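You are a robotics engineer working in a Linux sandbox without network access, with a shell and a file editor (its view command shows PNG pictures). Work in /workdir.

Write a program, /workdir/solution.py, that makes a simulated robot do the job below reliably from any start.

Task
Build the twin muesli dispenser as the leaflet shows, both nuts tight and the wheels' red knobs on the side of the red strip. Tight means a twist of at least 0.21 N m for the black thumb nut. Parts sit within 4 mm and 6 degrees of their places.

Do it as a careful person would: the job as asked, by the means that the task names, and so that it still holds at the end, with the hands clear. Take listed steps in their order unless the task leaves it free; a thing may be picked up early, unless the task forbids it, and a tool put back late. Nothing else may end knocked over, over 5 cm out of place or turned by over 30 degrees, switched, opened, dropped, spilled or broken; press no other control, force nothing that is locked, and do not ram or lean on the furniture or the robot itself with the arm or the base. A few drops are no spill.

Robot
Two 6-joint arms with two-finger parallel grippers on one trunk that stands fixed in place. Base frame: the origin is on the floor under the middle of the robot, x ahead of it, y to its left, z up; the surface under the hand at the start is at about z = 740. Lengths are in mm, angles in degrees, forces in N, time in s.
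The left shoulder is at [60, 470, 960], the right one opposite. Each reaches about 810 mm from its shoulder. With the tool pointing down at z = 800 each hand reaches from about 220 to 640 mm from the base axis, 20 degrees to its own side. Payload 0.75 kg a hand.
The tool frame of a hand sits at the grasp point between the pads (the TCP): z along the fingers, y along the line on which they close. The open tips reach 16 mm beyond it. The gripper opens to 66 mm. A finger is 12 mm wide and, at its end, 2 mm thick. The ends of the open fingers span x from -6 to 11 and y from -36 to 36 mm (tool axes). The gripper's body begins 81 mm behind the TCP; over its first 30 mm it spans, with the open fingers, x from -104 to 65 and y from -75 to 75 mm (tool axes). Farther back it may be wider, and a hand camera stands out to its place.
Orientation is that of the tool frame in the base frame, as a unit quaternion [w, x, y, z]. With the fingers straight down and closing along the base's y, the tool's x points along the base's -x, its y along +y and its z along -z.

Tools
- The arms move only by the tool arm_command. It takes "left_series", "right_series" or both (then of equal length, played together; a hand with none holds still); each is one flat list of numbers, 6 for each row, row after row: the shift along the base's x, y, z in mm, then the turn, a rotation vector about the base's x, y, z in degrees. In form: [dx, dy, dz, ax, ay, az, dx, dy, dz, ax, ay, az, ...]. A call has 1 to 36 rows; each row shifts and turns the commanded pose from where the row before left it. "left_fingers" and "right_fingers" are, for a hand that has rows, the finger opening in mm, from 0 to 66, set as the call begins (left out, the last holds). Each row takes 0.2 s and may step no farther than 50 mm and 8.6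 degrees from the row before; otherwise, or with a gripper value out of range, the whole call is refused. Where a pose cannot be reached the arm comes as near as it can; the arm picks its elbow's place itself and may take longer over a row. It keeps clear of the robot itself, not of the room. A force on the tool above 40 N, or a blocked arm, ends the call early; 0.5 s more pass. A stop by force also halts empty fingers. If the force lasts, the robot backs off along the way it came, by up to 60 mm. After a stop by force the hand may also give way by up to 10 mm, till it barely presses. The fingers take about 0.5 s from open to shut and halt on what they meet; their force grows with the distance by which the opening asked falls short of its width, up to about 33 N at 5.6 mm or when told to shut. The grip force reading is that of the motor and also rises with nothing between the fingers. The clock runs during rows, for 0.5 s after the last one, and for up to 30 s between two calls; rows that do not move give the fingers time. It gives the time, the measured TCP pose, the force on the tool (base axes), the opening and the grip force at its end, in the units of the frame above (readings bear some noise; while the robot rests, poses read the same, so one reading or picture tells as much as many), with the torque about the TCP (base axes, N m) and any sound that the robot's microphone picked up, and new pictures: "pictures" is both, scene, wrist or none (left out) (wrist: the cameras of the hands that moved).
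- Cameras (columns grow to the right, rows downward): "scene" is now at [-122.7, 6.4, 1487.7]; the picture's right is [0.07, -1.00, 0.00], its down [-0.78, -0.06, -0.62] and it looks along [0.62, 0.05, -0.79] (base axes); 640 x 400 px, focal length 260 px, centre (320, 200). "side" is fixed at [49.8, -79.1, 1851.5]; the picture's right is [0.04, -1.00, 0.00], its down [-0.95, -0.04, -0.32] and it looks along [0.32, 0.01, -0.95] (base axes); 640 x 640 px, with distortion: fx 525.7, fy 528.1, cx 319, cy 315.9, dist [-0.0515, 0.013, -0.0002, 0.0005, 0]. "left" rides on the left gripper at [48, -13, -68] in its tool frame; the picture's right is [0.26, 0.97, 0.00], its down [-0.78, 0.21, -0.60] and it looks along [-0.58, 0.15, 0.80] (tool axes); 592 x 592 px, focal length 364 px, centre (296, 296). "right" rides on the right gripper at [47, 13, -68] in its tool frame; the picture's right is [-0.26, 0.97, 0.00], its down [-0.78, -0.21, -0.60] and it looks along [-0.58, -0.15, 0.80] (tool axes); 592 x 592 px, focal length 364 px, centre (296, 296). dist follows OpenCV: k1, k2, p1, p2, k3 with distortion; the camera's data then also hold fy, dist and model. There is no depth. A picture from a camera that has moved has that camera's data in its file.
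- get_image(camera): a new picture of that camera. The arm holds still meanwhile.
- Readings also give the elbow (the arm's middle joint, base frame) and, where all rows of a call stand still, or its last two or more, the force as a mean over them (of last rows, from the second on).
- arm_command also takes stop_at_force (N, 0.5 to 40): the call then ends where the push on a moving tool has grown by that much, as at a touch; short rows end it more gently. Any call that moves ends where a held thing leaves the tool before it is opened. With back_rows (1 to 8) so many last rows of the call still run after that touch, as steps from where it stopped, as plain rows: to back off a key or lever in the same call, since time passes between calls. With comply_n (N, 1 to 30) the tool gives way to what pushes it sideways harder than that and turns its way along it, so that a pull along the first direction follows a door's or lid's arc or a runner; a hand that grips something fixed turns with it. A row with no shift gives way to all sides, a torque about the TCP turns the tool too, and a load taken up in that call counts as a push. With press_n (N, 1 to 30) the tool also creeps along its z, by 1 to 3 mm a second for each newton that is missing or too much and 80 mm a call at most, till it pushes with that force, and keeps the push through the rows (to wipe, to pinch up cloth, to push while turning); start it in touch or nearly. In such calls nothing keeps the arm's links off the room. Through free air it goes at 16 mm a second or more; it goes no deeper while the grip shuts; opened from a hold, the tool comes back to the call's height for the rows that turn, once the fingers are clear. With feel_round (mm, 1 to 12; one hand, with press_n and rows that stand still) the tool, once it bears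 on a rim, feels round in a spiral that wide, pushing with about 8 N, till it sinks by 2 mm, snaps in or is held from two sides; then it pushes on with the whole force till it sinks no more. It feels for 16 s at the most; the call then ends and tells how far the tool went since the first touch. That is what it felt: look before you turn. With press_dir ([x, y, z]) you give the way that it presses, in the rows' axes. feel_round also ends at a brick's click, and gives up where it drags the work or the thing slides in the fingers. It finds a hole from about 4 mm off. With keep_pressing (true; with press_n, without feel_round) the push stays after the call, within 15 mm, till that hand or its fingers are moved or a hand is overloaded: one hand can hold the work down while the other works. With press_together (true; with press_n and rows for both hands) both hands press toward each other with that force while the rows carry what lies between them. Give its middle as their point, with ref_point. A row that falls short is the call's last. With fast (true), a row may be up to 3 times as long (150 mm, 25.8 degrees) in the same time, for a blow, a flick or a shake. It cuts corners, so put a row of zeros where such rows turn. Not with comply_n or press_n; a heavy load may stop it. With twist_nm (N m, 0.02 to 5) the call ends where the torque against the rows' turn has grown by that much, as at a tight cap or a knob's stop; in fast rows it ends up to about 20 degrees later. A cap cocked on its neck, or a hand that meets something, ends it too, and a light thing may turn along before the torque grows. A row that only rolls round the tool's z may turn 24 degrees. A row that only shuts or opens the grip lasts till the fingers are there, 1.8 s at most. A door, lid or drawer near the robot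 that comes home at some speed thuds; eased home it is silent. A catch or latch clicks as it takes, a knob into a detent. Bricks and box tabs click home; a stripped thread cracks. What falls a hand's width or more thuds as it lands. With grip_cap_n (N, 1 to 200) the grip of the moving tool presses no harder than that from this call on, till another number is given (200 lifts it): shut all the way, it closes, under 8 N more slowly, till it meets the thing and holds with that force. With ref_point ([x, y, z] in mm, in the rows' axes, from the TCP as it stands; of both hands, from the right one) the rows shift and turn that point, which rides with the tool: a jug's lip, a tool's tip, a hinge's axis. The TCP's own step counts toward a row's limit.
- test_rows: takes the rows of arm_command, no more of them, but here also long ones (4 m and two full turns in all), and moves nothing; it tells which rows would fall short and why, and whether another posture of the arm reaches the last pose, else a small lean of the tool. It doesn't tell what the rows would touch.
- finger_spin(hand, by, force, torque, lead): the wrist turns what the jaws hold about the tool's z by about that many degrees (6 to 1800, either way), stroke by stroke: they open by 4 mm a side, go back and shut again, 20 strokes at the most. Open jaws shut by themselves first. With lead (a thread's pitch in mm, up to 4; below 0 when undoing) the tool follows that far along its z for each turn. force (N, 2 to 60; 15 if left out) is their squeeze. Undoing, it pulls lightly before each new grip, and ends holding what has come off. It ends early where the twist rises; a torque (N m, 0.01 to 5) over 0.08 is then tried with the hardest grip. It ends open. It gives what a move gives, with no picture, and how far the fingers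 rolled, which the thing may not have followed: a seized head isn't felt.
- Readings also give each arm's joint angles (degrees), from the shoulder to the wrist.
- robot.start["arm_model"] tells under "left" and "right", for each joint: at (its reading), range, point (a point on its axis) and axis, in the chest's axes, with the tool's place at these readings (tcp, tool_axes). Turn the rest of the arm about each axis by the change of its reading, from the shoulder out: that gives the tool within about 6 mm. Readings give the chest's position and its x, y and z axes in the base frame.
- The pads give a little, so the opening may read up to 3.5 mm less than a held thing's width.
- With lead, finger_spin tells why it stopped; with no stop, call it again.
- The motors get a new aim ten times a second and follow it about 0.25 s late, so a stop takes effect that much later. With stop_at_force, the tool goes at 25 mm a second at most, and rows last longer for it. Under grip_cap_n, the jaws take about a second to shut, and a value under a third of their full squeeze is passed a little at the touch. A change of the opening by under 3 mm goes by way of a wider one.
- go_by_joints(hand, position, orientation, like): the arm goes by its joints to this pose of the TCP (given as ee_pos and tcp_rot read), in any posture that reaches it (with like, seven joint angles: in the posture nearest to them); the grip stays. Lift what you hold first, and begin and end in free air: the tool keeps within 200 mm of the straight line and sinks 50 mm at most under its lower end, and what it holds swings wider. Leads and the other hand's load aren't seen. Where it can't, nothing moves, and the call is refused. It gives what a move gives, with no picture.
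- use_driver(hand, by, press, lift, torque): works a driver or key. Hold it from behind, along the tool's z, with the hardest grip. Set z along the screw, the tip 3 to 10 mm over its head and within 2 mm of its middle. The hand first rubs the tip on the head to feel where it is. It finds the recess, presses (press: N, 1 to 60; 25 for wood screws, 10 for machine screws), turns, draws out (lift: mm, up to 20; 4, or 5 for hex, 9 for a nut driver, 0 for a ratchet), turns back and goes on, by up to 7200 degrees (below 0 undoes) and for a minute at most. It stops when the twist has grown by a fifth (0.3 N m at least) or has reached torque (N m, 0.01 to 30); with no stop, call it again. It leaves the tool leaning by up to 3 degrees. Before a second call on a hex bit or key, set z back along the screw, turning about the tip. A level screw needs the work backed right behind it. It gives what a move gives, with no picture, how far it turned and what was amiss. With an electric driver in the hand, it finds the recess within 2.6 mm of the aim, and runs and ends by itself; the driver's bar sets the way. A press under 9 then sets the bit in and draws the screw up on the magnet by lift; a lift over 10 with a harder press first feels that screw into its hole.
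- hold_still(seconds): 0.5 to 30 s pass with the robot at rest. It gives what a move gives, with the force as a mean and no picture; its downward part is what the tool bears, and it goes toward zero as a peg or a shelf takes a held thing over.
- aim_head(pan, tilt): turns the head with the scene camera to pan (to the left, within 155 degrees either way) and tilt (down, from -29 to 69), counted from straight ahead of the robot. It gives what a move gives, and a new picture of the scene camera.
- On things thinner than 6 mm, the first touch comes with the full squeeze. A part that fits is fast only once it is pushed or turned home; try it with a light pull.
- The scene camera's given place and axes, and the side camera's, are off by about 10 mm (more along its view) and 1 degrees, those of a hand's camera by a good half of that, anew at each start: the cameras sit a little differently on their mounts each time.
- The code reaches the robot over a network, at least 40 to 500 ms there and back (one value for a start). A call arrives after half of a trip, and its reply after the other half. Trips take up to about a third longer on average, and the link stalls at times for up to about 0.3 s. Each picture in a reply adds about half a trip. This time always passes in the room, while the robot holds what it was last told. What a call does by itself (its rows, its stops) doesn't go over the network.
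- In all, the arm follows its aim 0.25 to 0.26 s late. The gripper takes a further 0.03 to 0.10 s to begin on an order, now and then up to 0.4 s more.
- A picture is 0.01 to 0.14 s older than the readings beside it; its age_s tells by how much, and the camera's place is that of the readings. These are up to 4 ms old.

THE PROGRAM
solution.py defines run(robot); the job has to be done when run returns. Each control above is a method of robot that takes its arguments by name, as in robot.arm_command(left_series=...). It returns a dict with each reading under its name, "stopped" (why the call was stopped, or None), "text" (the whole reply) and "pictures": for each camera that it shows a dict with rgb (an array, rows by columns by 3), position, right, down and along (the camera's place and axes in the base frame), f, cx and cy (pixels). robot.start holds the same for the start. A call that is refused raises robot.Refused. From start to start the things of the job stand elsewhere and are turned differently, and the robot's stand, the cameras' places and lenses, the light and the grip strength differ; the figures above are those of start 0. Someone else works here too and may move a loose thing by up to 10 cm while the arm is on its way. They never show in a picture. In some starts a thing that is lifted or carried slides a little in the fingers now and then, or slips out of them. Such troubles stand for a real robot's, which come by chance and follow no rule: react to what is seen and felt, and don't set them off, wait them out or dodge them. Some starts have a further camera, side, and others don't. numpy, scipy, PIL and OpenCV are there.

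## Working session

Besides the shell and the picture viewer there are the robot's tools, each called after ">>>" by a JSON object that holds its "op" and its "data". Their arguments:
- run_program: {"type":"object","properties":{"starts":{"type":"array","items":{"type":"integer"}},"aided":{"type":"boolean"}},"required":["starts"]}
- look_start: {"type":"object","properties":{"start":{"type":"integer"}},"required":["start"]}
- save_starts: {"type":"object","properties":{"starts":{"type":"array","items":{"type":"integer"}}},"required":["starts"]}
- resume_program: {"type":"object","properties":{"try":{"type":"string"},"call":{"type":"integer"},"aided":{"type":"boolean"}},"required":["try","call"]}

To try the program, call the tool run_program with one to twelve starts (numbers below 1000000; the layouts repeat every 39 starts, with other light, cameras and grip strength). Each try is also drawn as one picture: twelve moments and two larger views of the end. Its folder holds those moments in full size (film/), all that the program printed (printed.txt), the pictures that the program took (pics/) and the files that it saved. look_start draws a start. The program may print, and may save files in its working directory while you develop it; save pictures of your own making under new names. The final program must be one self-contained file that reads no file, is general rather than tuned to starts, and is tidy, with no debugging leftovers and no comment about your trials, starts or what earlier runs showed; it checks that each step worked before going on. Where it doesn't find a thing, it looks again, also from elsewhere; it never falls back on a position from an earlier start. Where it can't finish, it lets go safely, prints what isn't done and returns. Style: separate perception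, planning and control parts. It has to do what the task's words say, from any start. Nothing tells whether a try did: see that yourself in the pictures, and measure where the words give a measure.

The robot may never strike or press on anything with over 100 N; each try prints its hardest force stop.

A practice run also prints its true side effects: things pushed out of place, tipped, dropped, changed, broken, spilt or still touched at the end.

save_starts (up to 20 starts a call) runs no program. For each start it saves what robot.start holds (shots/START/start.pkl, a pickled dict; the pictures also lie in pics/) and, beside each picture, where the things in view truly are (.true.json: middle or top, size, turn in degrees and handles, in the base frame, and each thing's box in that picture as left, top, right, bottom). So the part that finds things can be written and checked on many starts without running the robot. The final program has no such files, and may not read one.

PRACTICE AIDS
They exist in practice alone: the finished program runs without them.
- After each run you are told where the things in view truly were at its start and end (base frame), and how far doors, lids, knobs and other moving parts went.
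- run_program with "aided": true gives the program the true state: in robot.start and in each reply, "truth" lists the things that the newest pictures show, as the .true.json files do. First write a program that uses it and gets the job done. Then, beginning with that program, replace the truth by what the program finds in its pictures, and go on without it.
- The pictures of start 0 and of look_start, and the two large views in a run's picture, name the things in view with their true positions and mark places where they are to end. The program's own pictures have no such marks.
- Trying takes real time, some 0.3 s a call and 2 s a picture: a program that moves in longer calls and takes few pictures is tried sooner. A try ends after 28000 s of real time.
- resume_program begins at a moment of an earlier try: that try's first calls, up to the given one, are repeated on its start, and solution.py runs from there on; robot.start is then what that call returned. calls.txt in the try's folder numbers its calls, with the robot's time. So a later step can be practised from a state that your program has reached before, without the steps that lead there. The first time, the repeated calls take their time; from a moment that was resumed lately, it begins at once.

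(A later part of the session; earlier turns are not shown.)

```bash
cd /workdir; cat src/35_linkage.py src/40_belief.py src/45_world.py
```

```text
# ---------------------------------------------------------------------------
# Kinematics
# ---------------------------------------------------------------------------

class Linkage:
    """An arm's six joints: waist, shoulder, elbow, forearm roll, wrist pitch and wrist roll."""

    UPPER_ARM, FOREARM, TOOL = np.array([59.55, 0.0, 300.0]), 300.0, 199.75
    STRAIGHT_ELBOW = heading((UPPER_ARM[2], UPPER_ARM[0]))
    LOWEST = np.array([-100.0, -90.0, STRAIGHT_ELBOW + 12, -120.0, 10.0, -171.0])
    HIGHEST = np.array([100.0, 69.0, 165.0, 120.0, 122.0, 171.0])

    def __init__(self, side):
        """The side is 1 for the right arm and -1 for the left."""
        self.shoulder = np.array([60.0, -470.0 * side, 960.0])
        self.senses = np.array([side, 1, 1, side, 1, side])

    def links(self, joints):
        """The tool's pose, and a point and the direction of each joint's axis."""
        point, rotation, points, axes = self.shoulder, np.eye(3), [], []
        offsets = {2: self.UPPER_ARM, 3: self.FOREARM * UP}
        for k, (axis, angle) in enumerate(zip((2, 1, 1, 2, 1, 2), joints)):
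            if k in offsets:
                point = point + rotation @ offsets[k]
            rotation = rotation @ about(axis, angle)
            points.append(point)
            axes.append(rotation[:, axis])
        return pose(point + self.TOOL * rotation[:, 2], rotation), np.array(points), np.array(axes)

    def tool(self, joints):
        return self.links(joints)[0]

    def jacobian(self, joints):
        tool, points, axes = self.links(joints)
        return np.c_[np.radians(np.cross(axes, tool[:3, 3] - points)), axes].T

    def loads(self, joints):
        """Roughly, the torque of the links' weight about each joint, in N m."""
        tool, points, axes = self.links(joints)
        centres = np.array([points[1] + points[2], points[2] + points[3], 1.2 * points[3] + 0.8 * tool[:3, 3]]) / 2
        weights = np.array([7.8, 6.9, 7.8]) * (np.arange(6)[:, None] <= np.array([1, 2, 5]))
        moments = (weights[..., None] * (centres - points[:, None])).sum(1)
        return (np.cross(moments, -UP) * axes).sum(1) / 1000

    def joints(self, tools):
        """The joint angles for one tool pose or many; out of reach, the elbow comes out straight."""
        wrist = tools[..., :3, 3] - self.TOOL * tools[..., :3, 2] - self.shoulder
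        waist = np.arctan2(wrist[..., 1], wrist[..., 0])
        out, upper = np.hypot(wrist[..., 0], wrist[..., 1]), np.linalg.norm(self.UPPER_ARM)
        cosine = (out ** 2 + wrist[..., 2] ** 2 - upper ** 2 - self.FOREARM ** 2) / (2 * upper * self.FOREARM)
        bend = np.arccos(np.clip(cosine, -1, 1))
        rise = np.arctan2(out, wrist[..., 2])
        rise = rise - np.arctan2(self.FOREARM * np.sin(bend), upper + self.FOREARM * np.cos(bend))
        forearm = Rotation.from_euler("ZY", np.stack([waist, rise + bend], -1).reshape(-1, 2)).as_matrix()
        hand = np.swapaxes(forearm.reshape(tools[..., :3, :3].shape), -1, -2) @ tools[..., :3, :3]
        angles = np.stack([waist, rise, bend, np.arctan2(hand[..., 1, 2], hand[..., 0, 2]),
                           np.arccos(np.clip(hand[..., 2, 2], -1, 1)),
                           np.arctan2(hand[..., 2, 1], -hand[..., 2, 0])], -1)
        return np.degrees(angles) + self.STRAIGHT_ELBOW * np.array([0, -1, 1, 0, 0, 0])

    def room(self, joints):
        """How many degrees the joints are from the nearest of their limits."""
        return np.minimum(joints - self.LOWEST, self.HIGHEST - joints).min(-1)


# ---------------------------------------------------------------------------
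# Perception: one Kalman filter over the things' poses and the arms' errors
# ---------------------------------------------------------------------------

class Belief:
    """The joint uncertainty of all members. Each has a slot in it and can be nudged."""

    def __init__(self):
        self.covariance = np.zeros((0, 0))
        self.members = []

    def enrol(self, member, spreads):
        first = len(self.covariance)
        self.covariance = block_diag(self.covariance, np.diag(np.square(spreads)))
        self.members.append(member)
        return slice(first, len(self.covariance))

    def blank(self):
        return np.zeros((6, len(self.covariance)))

    def correct(self, node, camera, sighting):
        """Takes in what a camera's picture tells of a node."""
        applied = np.zeros(len(self.covariance))
        for _ in range(3):
            expected, slopes = node.seen_from(camera)
            shared = self.covariance @ slopes.T
            gain = shared @ np.linalg.inv(np.eye(6) + sighting.information @ slopes @ shared)
            surprise = step_between(expected, sighting.placement) + slopes @ applied
            change = gain @ (sighting.information @ surprise + sighting.pull)
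            for member in self.members:
                member.nudge((change - applied)[member.slot])
            applied = change
        self.covariance -= gain @ sighting.information @ shared.T
        self.covariance = (self.covariance + self.covariance.T) / 2


class Frame:
    """A member of the belief that has a placement, and slopes that tell how it moves with each number."""

    def seen_from(self, other):
        """The pose in another frame, and its slopes."""
        if other is None:
            return self.placement(), self.slopes()
        here, there = self.placement(), other.placement()
        slopes = self.slopes() - lever(here[:3, 3] - there[:3, 3]) @ other.slopes()
        return inverse(there) @ here, both(there[:3, :3].T) @ slopes

    def doubt(self, other):
        """The covariance of the pose in another frame."""
        slopes = self.seen_from(other)[1]
        return slopes @ self.belief.covariance @ slopes.T


class Node(Frame):
    """A frame with an uncertain pose in its parent's frame, or in the robot's if it has no parent."""

    def __init__(self, belief, local, spreads, parent=None):
        self.belief, self.local, self.parent = belief, local, parent
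        self.slot = belief.enrol(self, spreads)

    def nudge(self, step):
        self.local = nudged(self.local, step)

    def placement(self):
        return self.local if self.parent is None else self.parent.placement() @ self.local

    def slopes(self):
        if self.parent is None:
            slopes, above = self.belief.blank(), np.eye(4)
        else:
            above = self.parent.placement()
            slopes = lever(above[:3, :3] @ self.local[:3, 3]) @ self.parent.slopes()
        slopes[:, self.slot] = both(above[:3, :3])
        return slopes

    def attach(self, parent):
        """From now on rides with this parent, from where it is."""
        change = np.eye(len(self.belief.covariance))
        self.local, change[self.slot] = self.seen_from(parent)
        self.parent = parent
        self.belief.covariance = change @ self.belief.covariance @ change.T

    def relabel(self, twin):
        """Takes another frame of the same body for its own."""
        change = np.eye(len(self.belief.covariance))
        change[self.slot, self.slot] = lever(self.local[:3, :3] @ twin[:3, 3])
        self.local = self.local @ twin
        self.belief.covariance = change @ self.belief.covariance @ change.T

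    def reset(self, local, spreads, parent=None):
        self.local, self.parent = local, parent
        self.belief.covariance[self.slot] = self.belief.covariance[:, self.slot] = 0
        self.loosen(spreads)

    def loosen(self, spreads, frame=None):
        """Adds doubt along and about the axes of a frame that is given in the parent's."""
        mixing = np.eye(6) if frame is None else lever(self.local[:3, 3] - frame[:3, 3]) @ both(frame[:3, :3])
        self.belief.covariance[self.slot, self.slot] += mixing @ np.diag(np.square(spreads)) @ mixing.T

    def settle(self, local, spreads):
        """Takes in that the node must lie near this pose in its parent's frame."""
        self.belief.correct(self, self.parent, Sighting(local, np.diag(np.square(spreads) ** -1.0), np.zeros(6)))


class Hand(Frame):
    """Where a tool truly is: its joints' readings, with their offsets, the arm's sag and stand, and a rest."""

    OFFSETS, SAG, STAND, REST = slice(0, 6), slice(6, 12), slice(12, 15), slice(15, 21)
    SPREADS = np.array([1.0, 1.2, 1.5, 3.0, 3.0, 3.0, 0, 0.05, 0.08, 0.3, 0.5, 0, 2.0, 2.0, 2.0] +
                       [0.5] * 3 + [0.13] * 3)
    UPPER_ARM, FOREARM = link_shape(42, 306), link_shape(36, 300)

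    def __init__(self, belief, name, start):
        side = 1 if name == "right" else -1
        self.belief, self.name, self.linkage = belief, name, Linkage(side)
        self.errors = np.zeros(len(self.SPREADS))
        self.slot = belief.enrol(self, self.SPREADS)
        self.gripper = gripper_shape(side)
        self.mounts = []
        self.read(start)
        self.last_joints = self.joints
        self.camera = Node(belief, self.mounts[0], np.zeros(6), self)
        self.camera.loosen((3.5, 3.5, 8.0, 0.4, 0.4, 0.4), self.camera.local)

    def read(self, reply):
        """Takes the joints from the tool's reading, or from the camera's finer one if there is a picture."""
        rotation = Rotation.from_quat(np.roll(reply[f"{self.name}_tcp_rot"], -1)).as_matrix()
        tool = pose(reply[f"{self.name}_ee_pos"], rotation)
        picture = (reply.get("pictures") or {}).get(self.name)
        if picture is not None:
            self.mounts.append(inverse(tool) @ stated_pose(picture))
            steps = [step_between(self.mounts[0], mount) for mount in self.mounts]
            tool = stated_pose(picture) @ inverse(nudged(self.mounts[0], np.mean(steps, 0)))
        self.joints, self.opening = self.linkage.joints(tool), reply[f"{self.name}_opening"]

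    def jaws(self, opening=None):
        return jaws_shape(round(self.opening if opening is None else opening))

    def bodies(self, joints, opening=None):
        """The shapes and poses of the jaws, the gripper, the forearm and the upper arm."""
        tool, points = self.tool(joints), self.linkage.links(joints + self.bias(joints))[1]
        return [(self.jaws(opening), tool), (self.gripper, tool),
                (self.FOREARM, pointing(points[2], points[3])), (self.UPPER_ARM, pointing(points[1], points[2]))]

    def nudge(self, step):
        self.errors += step

    def bias(self, joints):
        return self.errors[self.OFFSETS] + self.errors[self.SAG] * self.linkage.loads(joints)

    def tool(self, joints):
        tool = self.linkage.tool(joints + self.bias(joints))
        return nudged(shifted(tool, self.errors[self.STAND]), self.errors[self.REST])

    def placement(self):
        return self.tool(self.joints)

    def slopes(self):
        jacobian = self.linkage.jacobian(self.joints + self.bias(self.joints))
        slopes = self.belief.blank()
        slopes[:, self.slot] = np.c_[jacobian, jacobian * self.linkage.loads(self.joints), np.eye(6, 3), np.eye(6)]
        return slopes

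    def joints_for(self, tools):
        """The readings at which the tool truly has this pose, or roughly each of many poses."""
        bare = np.array(tools)
        bare[..., :3, 3] -= self.errors[self.STAND] + self.errors[self.REST][:3]
        bare[..., :3, :3] = turn(-self.errors[self.REST][3:]) @ bare[..., :3, :3]
        joints = self.linkage.joints(bare)
        if joints.ndim > 1:
            return joints - self.bias(self.joints)
        return joints - self.bias(joints - self.errors[self.OFFSETS])

    def forget(self):
        """The unexplained rest of the error fades as the posture changes."""
        kept = 0.98 * math.exp(-np.linalg.norm(self.joints - self.last_joints) / 40)
        rest = slice(self.slot.start + self.REST.start, self.slot.stop)
        covariance = self.belief.covariance
        covariance[rest] *= kept
        covariance[:, rest] *= kept
        covariance[rest, rest] += np.diag((1 - kept ** 2) * self.SPREADS[self.REST] ** 2)
        self.errors[self.REST] *= kept
        self.last_joints = self.joints


# ---------------------------------------------------------------------------
# Perception: what is known of the things, and how pictures change it
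# ---------------------------------------------------------------------------

PAD = np.array([4.0, 0.0, 11.0])


def resting_spreads(find, shift, yaw):
    """The doubt about a thing that rests on the table."""
    return np.array([shift, shift, 0.15, 0.1, 0.1, yaw if find.kind.yaw_period(find.placement) else 0])


class Thing(Node):
    """It is located while it has a believed place, and sure once a hand's camera has seen it there.

    A lost thing may have fallen over; its pose then tells where it was last known to be.
    """

    def __init__(self, belief, kind):
        super().__init__(belief, np.eye(4), np.zeros(6))
        self.kind, self.shape = kind, kind.shape
        self.located = self.sure = self.lost = False
        self.support = 0.0

    def centre(self):
        return carry(self.placement(), self.shape.middle)

    def held(self):
        return isinstance(self.parent, Hand)

    def landmark(self):
        return self.sure and not self.held() and (self.parent is None or self.parent.sure)

    def lose(self):
        self.attach(None)
        self.located, self.sure, self.lost = False, False, True


class World:
    def __init__(self, start):
        self.belief = Belief()
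        self.hands = [Hand(self.belief, name, start) for name in ("left", "right")]
        self.neck = Node(self.belief, np.eye(4), np.zeros(6))
        self.head = Node(self.belief, np.eye(4), (9, 9, 13, 0.9, 0.9, 0.9), self.neck)
        self.things = [Thing(self.belief, kind) for kind in KINDS for _ in range(kind.count)]
        self.base = self.all(BASE)[0]
        self.extent = []
        for hand in self.hands:
            self.find_fingers(hand, start["pictures"][hand.name])

    def all(self, kind):
        return [thing for thing in self.things if thing.kind is kind]

    def load(self, hand):
        return next((thing for thing in self.things if thing.parent is hand), None)

    def unsure(self):
        return [thing for thing in self.things if not thing.sure]

    def read(self, reply):
        for hand in self.hands:
            hand.read(reply)

    def jostle(self, amount):
        """Allows for the base having slid by about so many mm."""
        self.base.loosen(amount * np.array([1, 1, 0, 0, 0, 0.4]))

    def find_fingers(self, hand, picture):
        """Finds where the camera sits on the hand, from the fingers' outlines."""
        expected = hand.seen_from(hand.camera)[0]
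        sighting = sight(View(picture), jaws_shape(hand.opening), expected, hand.doubt(hand.camera))
        if sighting is not None and sighting.support > 0.75:
            self.belief.correct(hand, hand.camera, sighting)

    def view(self, picture, camera):
        """The picture without the robot's own arms."""
        view, frame = View(picture), inverse(camera.placement())
        for hand in self.hands:
            if camera is hand.camera:
                view.hide(hand.jaws(), frame @ hand.placement(), 4)
            else:
                for shape, placement in hand.bodies(hand.joints):
                    view.hide(shape, frame @ placement, 6)
        return view

    def around(self, thing, camera):
        frame = inverse(camera.placement())
        return [(other.shape, frame @ other.placement()) for other in self.things
                if other.located and other is not thing]

    def survey(self, view, camera, accept):
        survey = Survey(view, camera.placement())
        for thing in self.things:
            if thing.landmark() or thing.held():
                survey.explain(thing.shape, thing.placement())
        unsure = self.unsure()
        survey.search([thing.kind for thing in unsure], [thing.kind for thing in unsure if thing.lost], accept)

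    def nearest(self, things, find):
        """The thing that a find most likely is."""
        def distance(thing):
            return np.linalg.norm((thing.placement() - find.placement)[:3, 3]) if thing.located else 120
        return min((thing for thing in things if thing.kind is find.kind), key=distance)

    def glimpse(self, picture):
        """Locates the unsure things roughly in a picture of the head's camera."""
        self.neck.local = stated_pose(picture)
        unsure = self.unsure()

        def accept(find):
            thing = self.nearest(unsure, find)
            unsure.remove(thing)
            thing.reset(find.placement, resting_spreads(find, 50, 3))
            seen = thing.seen_from(self.head)[0]
            across = np.eye(3) - np.outer(unit(seen[:3, 3]), unit(seen[:3, 3]))
            information = block_diag(across / 9, np.zeros((3, 3)))
            self.belief.correct(thing, self.head, Sighting(seen, information, np.zeros(6)))
            thing.located, thing.sure = True, find.kind.count == 1 and not thing.lost
            return True

        self.survey(self.view(picture, self.head), self.head, accept)

    def look(self, hand, picture, focus=()):
        """Measures the load, the things in focus and a few landmarks in a hand's picture. Gives those seen."""
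        hand.forget()
        camera, view, seen = hand.camera, self.view(picture, hand.camera), set()
        load = self.load(hand)
        if load and self.measure_load(view, camera, load):
            seen.add(load)
        edges = {thing: len(Outline(view, thing.shape, thing.seen_from(camera)[0], gap=5.0))
                 for thing in self.things if thing.landmark() and thing.kind is not LEAFLET}
        for thing in sorted(edges, key=lambda thing: -edges[thing]):
            assembly = [other for other in seen if self.base in (other, other.parent)]
            wanted = thing in focus or thing.parent is None or len(assembly) < 3
            if wanted and edges[thing] >= 12 and self.measure_landmark(view, camera, thing, bool(assembly)):
                seen.add(thing)
        if self.unsure():
            self.survey(view, camera, lambda find: self.confirm(view, camera, find, seen))
        return seen

    def sight(self, view, camera, thing):
        behind = MAT if thing.parent is None else UNKNOWN
        sighting = sight(view, thing.shape, thing.seen_from(camera)[0], thing.doubt(camera),
                         self.around(thing, camera), behind)
        return sighting and replace(sighting, support=sighting.support / thing.kind.clarity)

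    def sight_wider(self, view, camera, thing, sighting, margin, mover, *doubt):
        """Looks again with more doubt about a node that may have moved, and keeps it if that fits better."""
        covariance = self.belief.covariance.copy()
        mover.loosen(*doubt)
        wider = self.sight(view, camera, thing)
        if wider and wider.support > max(0.55, sighting.support + margin if sighting else 0):
            return wider
        self.belief.covariance = covariance
        return sighting

    def measure_load(self, view, camera, load):
        """Measures a held thing, which may have slid in the fingers."""
        load.loosen((0.1, 0.05, 0.1, 0.1, 0.2, 0.1), pose(PAD))
        sighting = self.sight(view, camera, load)
        if not sighting or sighting.support < max(0.6, 0.9 * load.support) or sighting.surprise > 16:
            sighting = self.sight_wider(view, camera, load, sighting, 0.02, load, (3, 0.7, 3, 2, 7, 2), pose(PAD))
        if not sighting or sighting.support < 0.45:
            return False
        self.belief.correct(load, camera, sighting)
        load.support = sighting.support
        return True

    def measure_landmark(self, view, camera, thing, base_known):
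        """Measures a thing at rest. One on the table is no longer sure if it should show well and does not."""
        sighting, mover = self.sight(view, camera, thing), thing.parent or thing
        if not sighting:
            return False
        poor = sighting.support < 0.6 or sighting.surprise > 20
        if poor and sighting.edges > 45 and not (mover is self.base and base_known):
            yaw = 1.5 if mover.kind.yaw_period(mover.local) else 0
            sighting = self.sight_wider(view, camera, thing, sighting, 0.1, mover, (4, 4, 0, 0, 0, yaw))
        if sighting.support > 0.5 and sighting.surprise < 30:
            self.belief.correct(thing, camera, sighting)
            return True
        if thing.parent is None and sighting.support < 0.35 and sighting.edges > (200 if thing is self.base else 30):
            thing.sure = False
        return False

    def confirm(self, view, camera, find, seen):
        """Takes a find for an unsure thing if its edges are in the picture, too. A lost thing may lean."""
        kind, thing, frame = find.kind, self.nearest(self.unsure(), find), inverse(camera.placement())
        others = [(other.shape, frame @ other.placement()) for other in self.things if other.landmark()]

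        def best_sighting(spreads, yaws, tries):
            spreads = both(frame[:3, :3]) * spreads
            sightings = [sight(view, kind.shape, frame @ find.placement @ spun(2, yaw), spreads @ spreads.T,
                               others, MAT, tries) for yaw in yaws]
            sightings = [sighting for sighting in sightings if sighting and sighting.edges >= 30]
            best = max(sightings, key=lambda sighting: sighting.support, default=None)
            return best, best.support / kind.clarity if best else 0.0

        period = kind.yaw_period(find.placement)
        yaws = np.arange(0, period, 15) if kind in (CHAMBER, HOPPER) and period < 360 else [0]
        best, support = best_sighting(np.maximum(resting_spreads(find, 4, 5), (0, 0, 1.0, 0.5, 0.5, 0)), yaws, 2)
        leans = False
        if thing.lost and support < 0.8:
            leaning, more = best_sighting(np.array([6, 6, 8, 8, 8, 8]), yaws[::2], 6)
            if more > max(support + 0.1, 0.7):
                best, support, leans = leaning, more, True
        if support < 0.6 or find.quality < (1.2 if support > 0.75 and thing.lost else 1.8):
            return False
        if view.shows(view.project(carry(best.placement, kind.shape.skin))).mean() < (0.3 if kind.count == 1 else 0.7):
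            return False
        measured = camera.placement() @ best.placement
        yaw = turn_vector(measured[:3, :3] @ find.placement[:3, :3].T)[2]
        upright = pose((*measured[:2, 3], find.placement[2, 3]), about(2, yaw) @ find.placement[:3, :3])
        find.placement = measured if leans else upright
        thing.reset(find.placement, (20, 20, 20, 10, 10, 10) if leans else resting_spreads(find, 20, 10))
        self.belief.correct(thing, camera, best)
        thing.located, thing.sure, thing.lost = True, True, False
        seen.add(thing)
        return True
```

```bash
cd /workdir; cat src/50_grips.py src/55_planner.py
```

```text
# ---------------------------------------------------------------------------
# Planning: the leaflet's steps, and the ways to hold each part
# ---------------------------------------------------------------------------

NUT_SEAT, THREAD_PITCH, THREAD_LENGTH = 103.8, 1.25, 7.5


@dataclass(eq=False)
class Step:
    """A step of the leaflet: a kind of part, what it sits on, and its places along and above the base.

    The gates are the heights over its place at which the part may catch, at its guiding points.
    """
    kind: Kind
    support: Kind
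    offsets: tuple
    height: float
    gates: list
    play: float
    guides: list

    def spreads(self):
        """How far a seated part may be shifted and turned from its place, along the base's axes."""
        if self.kind is WHEEL:
            return 0.8, 1.8, 0.4, 0.5, 60, 1.5
        if self.kind is NUT:
            return 0.3, 0.3, 3.0, 2.0, 2.0, 60
        return self.play, self.play, 0.3, 0.4, 0.4, 2.5 if self.kind.period else 60


STEPS = [
    Step(CUP, BASE, pair(50), 13.8, [5.1], 1.5, [(0, 0, 0)]),
    Step(PILLAR, BASE, pair(135), 13.8, [108.2], 0.5, [(0, 0, 0), (0, 0, 40)]),
    Step(YOKE, BASE, (0,), 93.8, [28.2, 10.0], 0.7, [(-135, 0, 0), (135, 0, 0)]),
    Step(NUT, BASE, pair(135), NUT_SEAT + THREAD_LENGTH, [18.2 - THREAD_LENGTH], 0.3, [(0, 0, 0), (0, 0, 15)]),
    Step(CHAMBER, YOKE, pair(50), 91.5, [12.3], 1.3, [(-17, -17, 0), (17, 17, 0)]),
    Step(WHEEL, CHAMBER, pair(50), 131.3, [55.2], 1.5, [(0, -26, 0), (0, 26, 0)]),
    Step(HOPPER, CHAMBER, pair(50), 157.4, [8.1], 1.3, [(-23, -23, 0), (23, 23, 0)]),
    Step(LID, HOPPER, pair(50), 257.3, [8.1], 3.0, [(0, 0, 0)]),
]


@dataclass(eq=False)
class Goal:
    """Where a part is to go, after any of some turns: a pose on its support, or on the table if it has none."""
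    local: np.ndarray
    turns: list
    step: Step = None
    support: Thing = None

    def placement(self):
        return self.local if self.support is None else self.support.placement() @ self.local

    def entry(self):
        return self.step.gates[0] if self.step else 0.0


@dataclass(eq=False)
class Place:
    """A place in the dispenser, and the part that was put there."""
    step: Step
    offset: float
    part: Thing = None
    tight: bool = False

    def __str__(self):
        return f"the {self.step.kind.name} at {self.offset:+} mm along the base"

    def local(self):
        return pose((self.offset, 0, self.step.height - self.tight * THREAD_LENGTH))

    def filled(self):
        return self.part is not None and isinstance(self.part.parent, Thing)

    def done(self):
        return self.filled() and (self.tight or self.step.kind is not NUT)


class Agenda:
    """The dispenser's places in the leaflet's order."""

    def __init__(self, world):
        self.world = world
        self.places = [Place(step, offset) for step in STEPS for offset in step.offsets]

    def undone(self):
        return [place for place in self.places if not place.done()]

    def fill(self, place, part):
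        for other in self.places:
            if other.part is part:
                other.part, other.tight = None, False
        place.part, place.tight = part, False

    def goal(self, place):
        step = place.step
        turns = [spun(1, angle) for angle in range(0, 360, 15)] if step.kind is WHEEL else step.kind.twins
        for below in self.places:
            if below.step.kind is step.support and below.offset in (0, place.offset) and below.filled():
                return Goal(inverse(below.local()) @ place.local(), turns, step, below.part)
        return Goal(place.local(), turns, step, self.world.base)

    def part_for(self, place, taken=()):
        """The loose part that was meant for a place, else the one that lies farthest towards its side."""
        base = inverse(self.world.base.placement())
        loose = [thing for thing in self.world.all(place.step.kind)
                 if thing.located and thing.parent is None and thing not in taken]
        if place.part in loose:
            return place.part
        return max(loose, key=lambda thing: place.offset * carry(base, thing.centre())[0], default=None)


DOWN = np.diag([-1.0, 1.0, -1.0])
TILTS = (0, 10, 20, 30, 35, 40, 45, 50, 60, -10, -20, -30, -40, -50)


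@dataclass(eq=False)
class Grip:
    """The tool's pose in a part's frame, the part's width there and the opening that passes over it.

    With a drop, the part is let go so far above its place, and slides down the rest of the way.
    """
    tool: np.ndarray
    width: float
    opening: float
    cost: float
    drop: float = 0.0


def grips(point, yaws, width, opening, cost=0.0, best_tilt=10, drop=0.0, frame=np.eye(4), pad=PAD, tilts=TILTS):
    """Grips from above with the pads at this point, tilted about the line on which they close."""
    return [Grip(frame @ pose(point, about(2, yaw) @ about(1, -tilt) @ DOWN) @ pose(-pad), width, opening,
                 cost + ((tilt - best_tilt) / (40 if tilt > best_tilt else 25)) ** 2, drop)
            for yaw in yaws for tilt in tilts]


GRIPS = {
    CUP: grips((0, 0, 28), [0], 52.5, 66),
    PILLAR: grips((0, 0, 64), [0], 23.6, 44),
    YOKE: [grip for x in (0, -20, 20) for grip in grips((x, 0, 8.5), [0], 57.6, 66, abs(x) / 10)]
    + grips((0, 0, 8.5), [90], 62.6, 66, 8),
    NUT: grips((0, 0, 11.5), [0], 29.4, 48, best_tilt=0),
    CHAMBER: grips((0, 0, 58), [90], 55.8, 66) + grips((-16, 0, 58), [0], 55.8, 66, 2.5),
    WHEEL: [grip for roll in range(0, 60, 15) for drop in (0, 15)
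            for grip in grips((0, -46, 0), pair(90), 29.0, 46, drop / 5, drop=drop, frame=spun(1, roll))],
    HOPPER: [grip for angle in range(0, 90, 15)
             for grip in grips((0, 39.5, 97), (0, 180), 4.2, 26, frame=spun(2, angle))],
    LID: grips((0, 0, 22), [0], 20.8, 42),
}
TWISTING_GRIPS = grips((0, 0, 10.5), [0], 29.4, 46, best_tilt=0, pad=PAD - (2.5, 0, 0),
                       tilts=(0, 8, -8, 16, -16, 24, -24, 32, 40))


# ---------------------------------------------------------------------------
# Planning: free postures and routes
# ---------------------------------------------------------------------------

def trunk_shape():
    shape = Shape()
    shape.block((-100, 170), pair(620), (700, 836), BLACK)
    for side in pair(470):
        shape.drum((100, 70), (836, 900), BLACK, frame=pose((60, side, 0)), outline=False)
    return shape.finish()


TRUNK = trunk_shape()
HOVER, LIFT, ABOVE = 55.0, 30.0, 18.0
EASY, FEASIBLE = 14.0, 40.0


def gap_between(one, other, limit):
    """Roughly the distance between two bodies, each a shape and a pose; the limit if it is more."""
    apart = np.linalg.norm(carry(one[1], one[0].middle) - carry(other[1], other[0].middle))
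    if apart < one[0].radius + other[0].radius + limit:
        for (shape, placement), (solid, frame) in (one, other), (other, one):
            points = carry(inverse(frame) @ placement, shape.skin)
            points = points[np.all((points > solid.low - limit) & (points < solid.high + limit), 1)]
            if len(points):
                limit = min(limit, solid.clearance(points).min())
    return limit


def height_of(body):
    return carry(body[1], body[0].hull)[:, 2].min() - TABLE


def backed(tools, distance):
    return tools @ pose((0, 0, -distance))


def lifted(frames, height):
    return pose(height * UP) @ frames


def strain(hand, tools):
    """The cost of the posture at each tool pose; infinite where it is out of reach."""
    joints = hand.joints_for(tools)
    room = hand.linkage.room(joints)
    tilt = np.degrees(np.arccos(np.clip(-tools[..., 2, 2], -1, 1)))
    cost = (np.maximum(25 - room, 0) / 14) ** 2 + (tilt / 35) ** 2 + (joints[..., 5] / 200) ** 2
    return np.where((room > 0) & (tilt < 75), cost + (joints[..., 3] / 90) ** 2, np.inf)


def arm_gap(hand, joints, opening, obstacles, limit, load=None):
    """How near an arm in this posture, or its load, comes to the obstacles, the table or the trunk."""
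    jaws, gripper, forearm, _ = hand.bodies(joints, opening)
    bodies = [jaws, gripper, forearm] + ([(load.shape, jaws[1] @ load.local)] if load else [])
    limit = min(limit, height_of(jaws) + 12, *map(height_of, bodies[1:]))
    for body, obstacle in itertools.product(bodies, obstacles + [(TRUNK, np.eye(4))]):
        if limit > 0:
            limit = gap_between(body, obstacle, limit)
    return limit


class Site:
    """The ways to hold a part at one place, where it may have any of some poses."""

    def __init__(self, hands, shape, grips, poses, obstacles, entry=0.0):
        self.hands, self.shape, self.grips, self.obstacles = hands, shape, grips, obstacles
        self.poses = np.array([lifted(poses, grip.drop if entry else 0) for grip in grips])
        held = np.array([grip.tool for grip in grips])[:, None]
        tools, top = self.poses @ held, lifted(poses @ held, max(entry + ABOVE, LIFT))
        self.stations = np.stack([tools, backed(tools, HOVER / 2), backed(tools, HOVER), top], 2)
        self.strains = {hand: strain(hand, self.stations).max(-1) for hand in hands}
        self.known = {}

    def best(self, hand, g):
        """The cost and the index of the best pose for a hand with grip g; tight places cost more."""
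        if (hand, g) not in self.known:
            best, strains = (np.inf, -1), self.strains[hand][g]
            for index in np.argsort(strains):
                if strains[index] < best[0]:
                    best = min(best, (strains[index] + self.tightness(hand, g, index), index))
            self.known[hand, g] = best
        return self.known[hand, g]

    def tightness(self, hand, g, index):
        opening, tools, gap = self.grips[g].opening, self.stations[g, index], 12.0
        jaws, gripper = (hand.jaws(opening), tools[0]), (hand.gripper, tools[0])
        part = self.shape, self.poses[g, index]
        if height_of(jaws) < 1 or gap_between(jaws, part, 1) < 1 or gap_between(gripper, part, 4) < 4:
            return np.inf
        for tool in tools:
            gap = arm_gap(hand, hand.joints_for(tool), opening, self.obstacles, gap)
            if gap < 2:
                return np.inf
        return ((12 - gap) / 6) ** 2


@dataclass
class Transfer:
    """A hand, a grip, and which of the part's poses it takes at either site."""
    cost: float
    hand: Hand
    grip: Grip
    twin: int
    turn: int


def transfer(source, target, limit=np.inf):
    """The best way from one site to another with one grip, for less than the limit; None if there is none."""
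    own, best = np.array([grip.cost for grip in source.grips]), None
    options = [(bound, hand, g) for hand in source.hands
               for g, bound in enumerate(own + source.strains[hand].min(1) + target.strains[hand].min(1))]
    for bound, hand, g in sorted(options, key=lambda option: option[0]):
        if bound >= limit:
            break
        picking, index = source.best(hand, g)
        if picking < limit and (cost := own[g] + picking + target.best(hand, g)[0]) < limit:
            limit = cost
            best = Transfer(cost, hand, source.grips[g], index, target.best(hand, g)[1])
    return best


@dataclass
class Stroke:
    """A hand, its grip on a nut, and how far it can turn the nut with that grip."""
    hand: Hand
    grip: Grip
    angle: float


class Planner:
    def __init__(self, world):
        self.world = world
        self.random = np.random.default_rng(0)

    def obstacles(self, *ignored, moved=None):
        """The shapes and poses of the things at rest, some of them perhaps at other poses."""
        return [(thing.shape, (moved or {}).get(thing, thing.placement())) for thing in self.world.things
                if thing.located and not thing.held() and thing not in ignored]

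    def gap(self, hand):
        return arm_gap(hand, hand.joints, None, self.obstacles(), 30, self.world.load(hand))

    def site(self, thing, goal=None, obstacles=None):
        """The site of a part where it is, or at a goal."""
        goal = goal or Goal(thing.placement(), thing.kind.twins)
        return Site(self.world.hands, thing.shape, GRIPS[thing.kind], goal.placement() @ np.array(goal.turns),
                    obstacles or self.obstacles(thing), goal.entry())

    def forecast(self, agenda):
        """For each loose part, its sites on the table and in the dispenser once the earlier parts are in."""
        sites, moved = {}, {}
        for place in agenda.places:
            thing = None if place.filled() else agenda.part_for(place, moved)
            if thing:
                obstacles, goal = self.obstacles(thing, moved=moved), agenda.goal(place)
                sites[thing] = self.site(thing, None, obstacles), self.site(thing, goal, obstacles)
                moved[thing] = goal.placement()
        return sites

    def free_spots(self, thing):
        """Places on the table, amid the things, where this one could stand clear of the others."""
        hull = ConvexHull(np.array(self.world.extent)[:, :2]).equations
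        spots = np.array([(x, y, TABLE) for x in range(250, 600, 25) for y in range(-500, 501, 25)])
        spots = spots[(spots[:, :2] @ hull[:, :2].T + hull[:, 2]).max(1) < 10]
        for shape, placement in self.obstacles(thing):
            footprint = ConvexHull(carry(placement, shape.hull)[:, :2]).equations
            needed = np.ptp(thing.shape.hull, axis=0)[:2].min() / 2 + 28
            spots = spots[(spots[:, :2] @ footprint[:, :2].T + footprint[:, 2]).max(1) > needed]
        return spots

    def stops(self, thing, spots, rest):
        """Goals on the table at these spots, in this rest, that leave room all round."""
        obstacles, middle = self.obstacles(thing), carry(rest, thing.shape.middle) * (1, 1, 0)
        for spot, yaw in itertools.product(spots, np.arange(0, thing.kind.yaw_period(rest) or 1, 30)):
            placement = pose(spot, about(2, yaw)) @ pose(-middle) @ rest
            if min(gap_between((thing.shape, placement), other, 20) for other in obstacles) >= 20:
                yield Goal(placement, thing.kind.twins)

    def relay(self, thing, target, limit=FEASIBLE, away_from=None):
        """A goal on the table by way of which a part gets to a site, or None."""
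        def shoulder_near(point):
            return min((hand.linkage.shoulder for hand in self.world.hands), key=lambda s: np.linalg.norm(s - point))

        source, best = self.site(thing), None
        if not all(transfer(site, site) for site in (source, target)):
            return None
        shoulders = [shoulder_near(site.poses[0, 0, :3, 3]) for site in (source, target)]
        spots = [spot for spot in self.free_spots(thing)
                 if not away_from or np.linalg.norm(spot - away_from.centre()) > 130]
        spots.sort(key=lambda spot: np.linalg.norm(spot - thing.centre()) + sum(
            max(np.linalg.norm(spot - shoulder) - 500, 0) ** 2 / 10 for shoulder in shoulders))
        for goal in self.stops(thing, spots[:3] + spots[3:80:8], thing.kind.rests[0]):
            first = transfer(source, self.site(thing, goal), limit)
            onward = first and transfer(self.site(thing, goal, target.obstacles), target, limit - first.cost)
            if onward:
                best, limit = goal, first.cost + onward.cost - 0.5
        return best

    def blocker(self, thing):
        """A loose neighbour without which a part could be picked, or None."""
        loose = [other for other in self.world.things if other.located and other.parent is None
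                 and other.kind in GRIPS and other is not thing]
        loose.sort(key=lambda other: gap_between(*((t.shape, t.placement()) for t in (thing, other)), 200))
        for other in loose[:4]:
            site = self.site(thing, None, self.obstacles(thing, other))
            if transfer(site, site):
                return other
        return None

    def preparation(self, agenda, settled):
        """A part and a goal on the table for it that make a later step easier; None if there is no such move."""
        sites = self.forecast(agenda)
        for thing, (source, target) in sites.items():
            if thing in settled or transfer(source, target, EASY):
                continue
            direct = transfer(source, target)
            goal = self.relay(thing, target, direct.cost if direct else FEASIBLE)
            if goal:
                return thing, goal
            blocker = not direct and not transfer(source, source) and self.blocker(thing)
            goal = blocker in sites.keys() - settled and self.relay(blocker, sites[blocker][1], away_from=thing)
            if goal:
                return blocker, goal
            if direct:
                settled.add(thing)
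        return None

    def best_turn(self, hand, grip, goal):
        """The cost and the index of the goal's best turn for the load, as it lies in the fingers now."""
        load = self.world.load(hand)
        grip = replace(grip, tool=inverse(load.local))
        poses = goal.placement() @ np.array(goal.turns)
        return Site([hand], load.shape, [grip], poses, self.obstacles(), goal.entry()).best(hand, 0)

    def aside(self, hand, grip):
        """A goal on the table for the load and its best turn, upright if that can be; or None."""
        load, home = self.world.load(hand), hand.linkage.shoulder * (0, 0.6, 0) + (400, 0, TABLE)
        spots = sorted(self.free_spots(load), key=lambda spot: np.linalg.norm(spot - home))
        for rest in load.kind.rests:
            best, least = None, np.inf
            for count, goal in enumerate(self.stops(load, spots[::5] + spots, rest)):
                cost, index = self.best_turn(hand, grip, goal)
                if cost < least:
                    best, least = (goal, index), cost
                if least < count / 4 or count > 400:
                    break
            if best:
                return best
        return None

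    def stroke(self, nut):
        """The best way to turn a nut on its rod: a long stroke with an upright hand. None if there is none."""
        obstacles, best, merit = self.obstacles(nut, self.world.base), None, -np.inf
        turns = np.array([spun(2, -yaw) for yaw in range(0, 720, 8)])
        for grip, hand in itertools.product(TWISTING_GRIPS, self.world.hands):
            tools = nut.placement() @ turns @ grip.tool
            postures, penalty = hand.joints_for(tools), 3 * (180 - lean(grip.tool))
            free = hand.linkage.room(postures) > 4
            free &= hand.linkage.room(hand.joints_for(backed(tools, HOVER / 2))) > 0
            if min(4 * free.sum(), 288) - penalty <= merit:
                continue
            free[:45] = free[45:] = [ok and arm_gap(hand, joints, grip.opening, obstacles, 3) >= 3
                                     for ok, joints in zip(free[:45], postures)]
            linked = free[:-1] & free[1:] & (np.abs(np.diff(postures, axis=0)).max(1) < 20)
            for first in range(45):
                length = np.r_[linked[first:], False].argmin()
                angle = 8 * min(length, 36)
                if angle >= 24 and angle - penalty > merit:
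                    start = turns[first + max(length - 36, 0) // 2] @ grip.tool
                    best, merit = Stroke(hand, replace(grip, tool=start), angle), angle - penalty
        return best

    def viewpoint(self, hand, spot, tried=()):
        """The cost and posture of a look at a spot from a direction other than those tried, and the direction."""
        eye, ray = hand.camera.local[:3, 3], hand.camera.local[:3, :3] @ unit((0, -0.3, 1))
        tools = np.array([pose(spot, about(2, yaw) @ about(1, -tilt) @ DOWN) @ pose(-eye - far * ray)
                          for yaw in range(0, 360, 20) for tilt in range(-40, 21, 10) for far in (280, 340)])
        rays, postures = tools[:, :3, :3] @ ray, hand.joints_for(tools)
        costs = 0.5 * strain(hand, tools) + 8 * np.maximum(rays[:, 2] + 0.9, 0)
        costs += np.linalg.norm(postures - hand.joints, axis=1) / 150
        for direction in tried:
            costs += 20 * np.maximum(rays @ direction - 0.8, 0)
        obstacles = self.obstacles()
        for index in np.argsort(costs)[:np.isfinite(costs).sum()]:
            if arm_gap(hand, postures[index], 66, obstacles, 35, self.world.load(hand)) >= 35:
                return costs[index], postures[index], rays[index]
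        return np.inf, None, None

    def route(self, hand, end, opening):
        """Postures that lead clear of everything from the present one to the end; None if none are found."""
        start, load, obstacles = hand.joints, self.world.load(hand), self.obstacles()

        def gap(joints):
            return arm_gap(hand, joints, opening, obstacles, 22, load)

        ends = [(hand.tool(joints)[:3, 3], gap(joints) - 3) for joints in (start, end)]

        def free(path):
            for a, b in zip(path, path[1:]):
                count = math.ceil(np.abs((b - a) * (10, 10, 9, 4, 4, 3)).sum() / 22)
                for joints in self.random.permutation(np.linspace(a, b, count + 1)[1:]):
                    place = hand.tool(joints)[:3, 3]
                    needed = min(22, *(near + 0.15 * np.linalg.norm(place - point) for point, near in ends))
                    if hand.linkage.room(joints) < -8 or gap(joints) < needed:
                        return False
            return True

        def raised(joints, angle):
            joints = joints + angle * np.array([0, -1, 0.2, 0, 0.8, 0])
            return np.clip(joints, hand.linkage.LOWEST, hand.linkage.HIGHEST)

        if free([start, end]):
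            return [end]
        angles = sorted(itertools.product((0, 5, 10, 16, 24, 34), repeat=2), key=lambda two: 3 * max(two) + sum(two))
        for first, last in angles[1:]:
            path = [start, raised(start, first), raised(end, last), end]
            if free(path):
                return path[1:]
        for _ in range(150):
            vias = [raised(joints + self.random.normal(0, (7, 5, 12, 12, 12, 15)), self.random.uniform(0, 35))
                    for joints in (start, end)]
            if free([start, *vias, end]):
                return [*vias, end]
        return None
```

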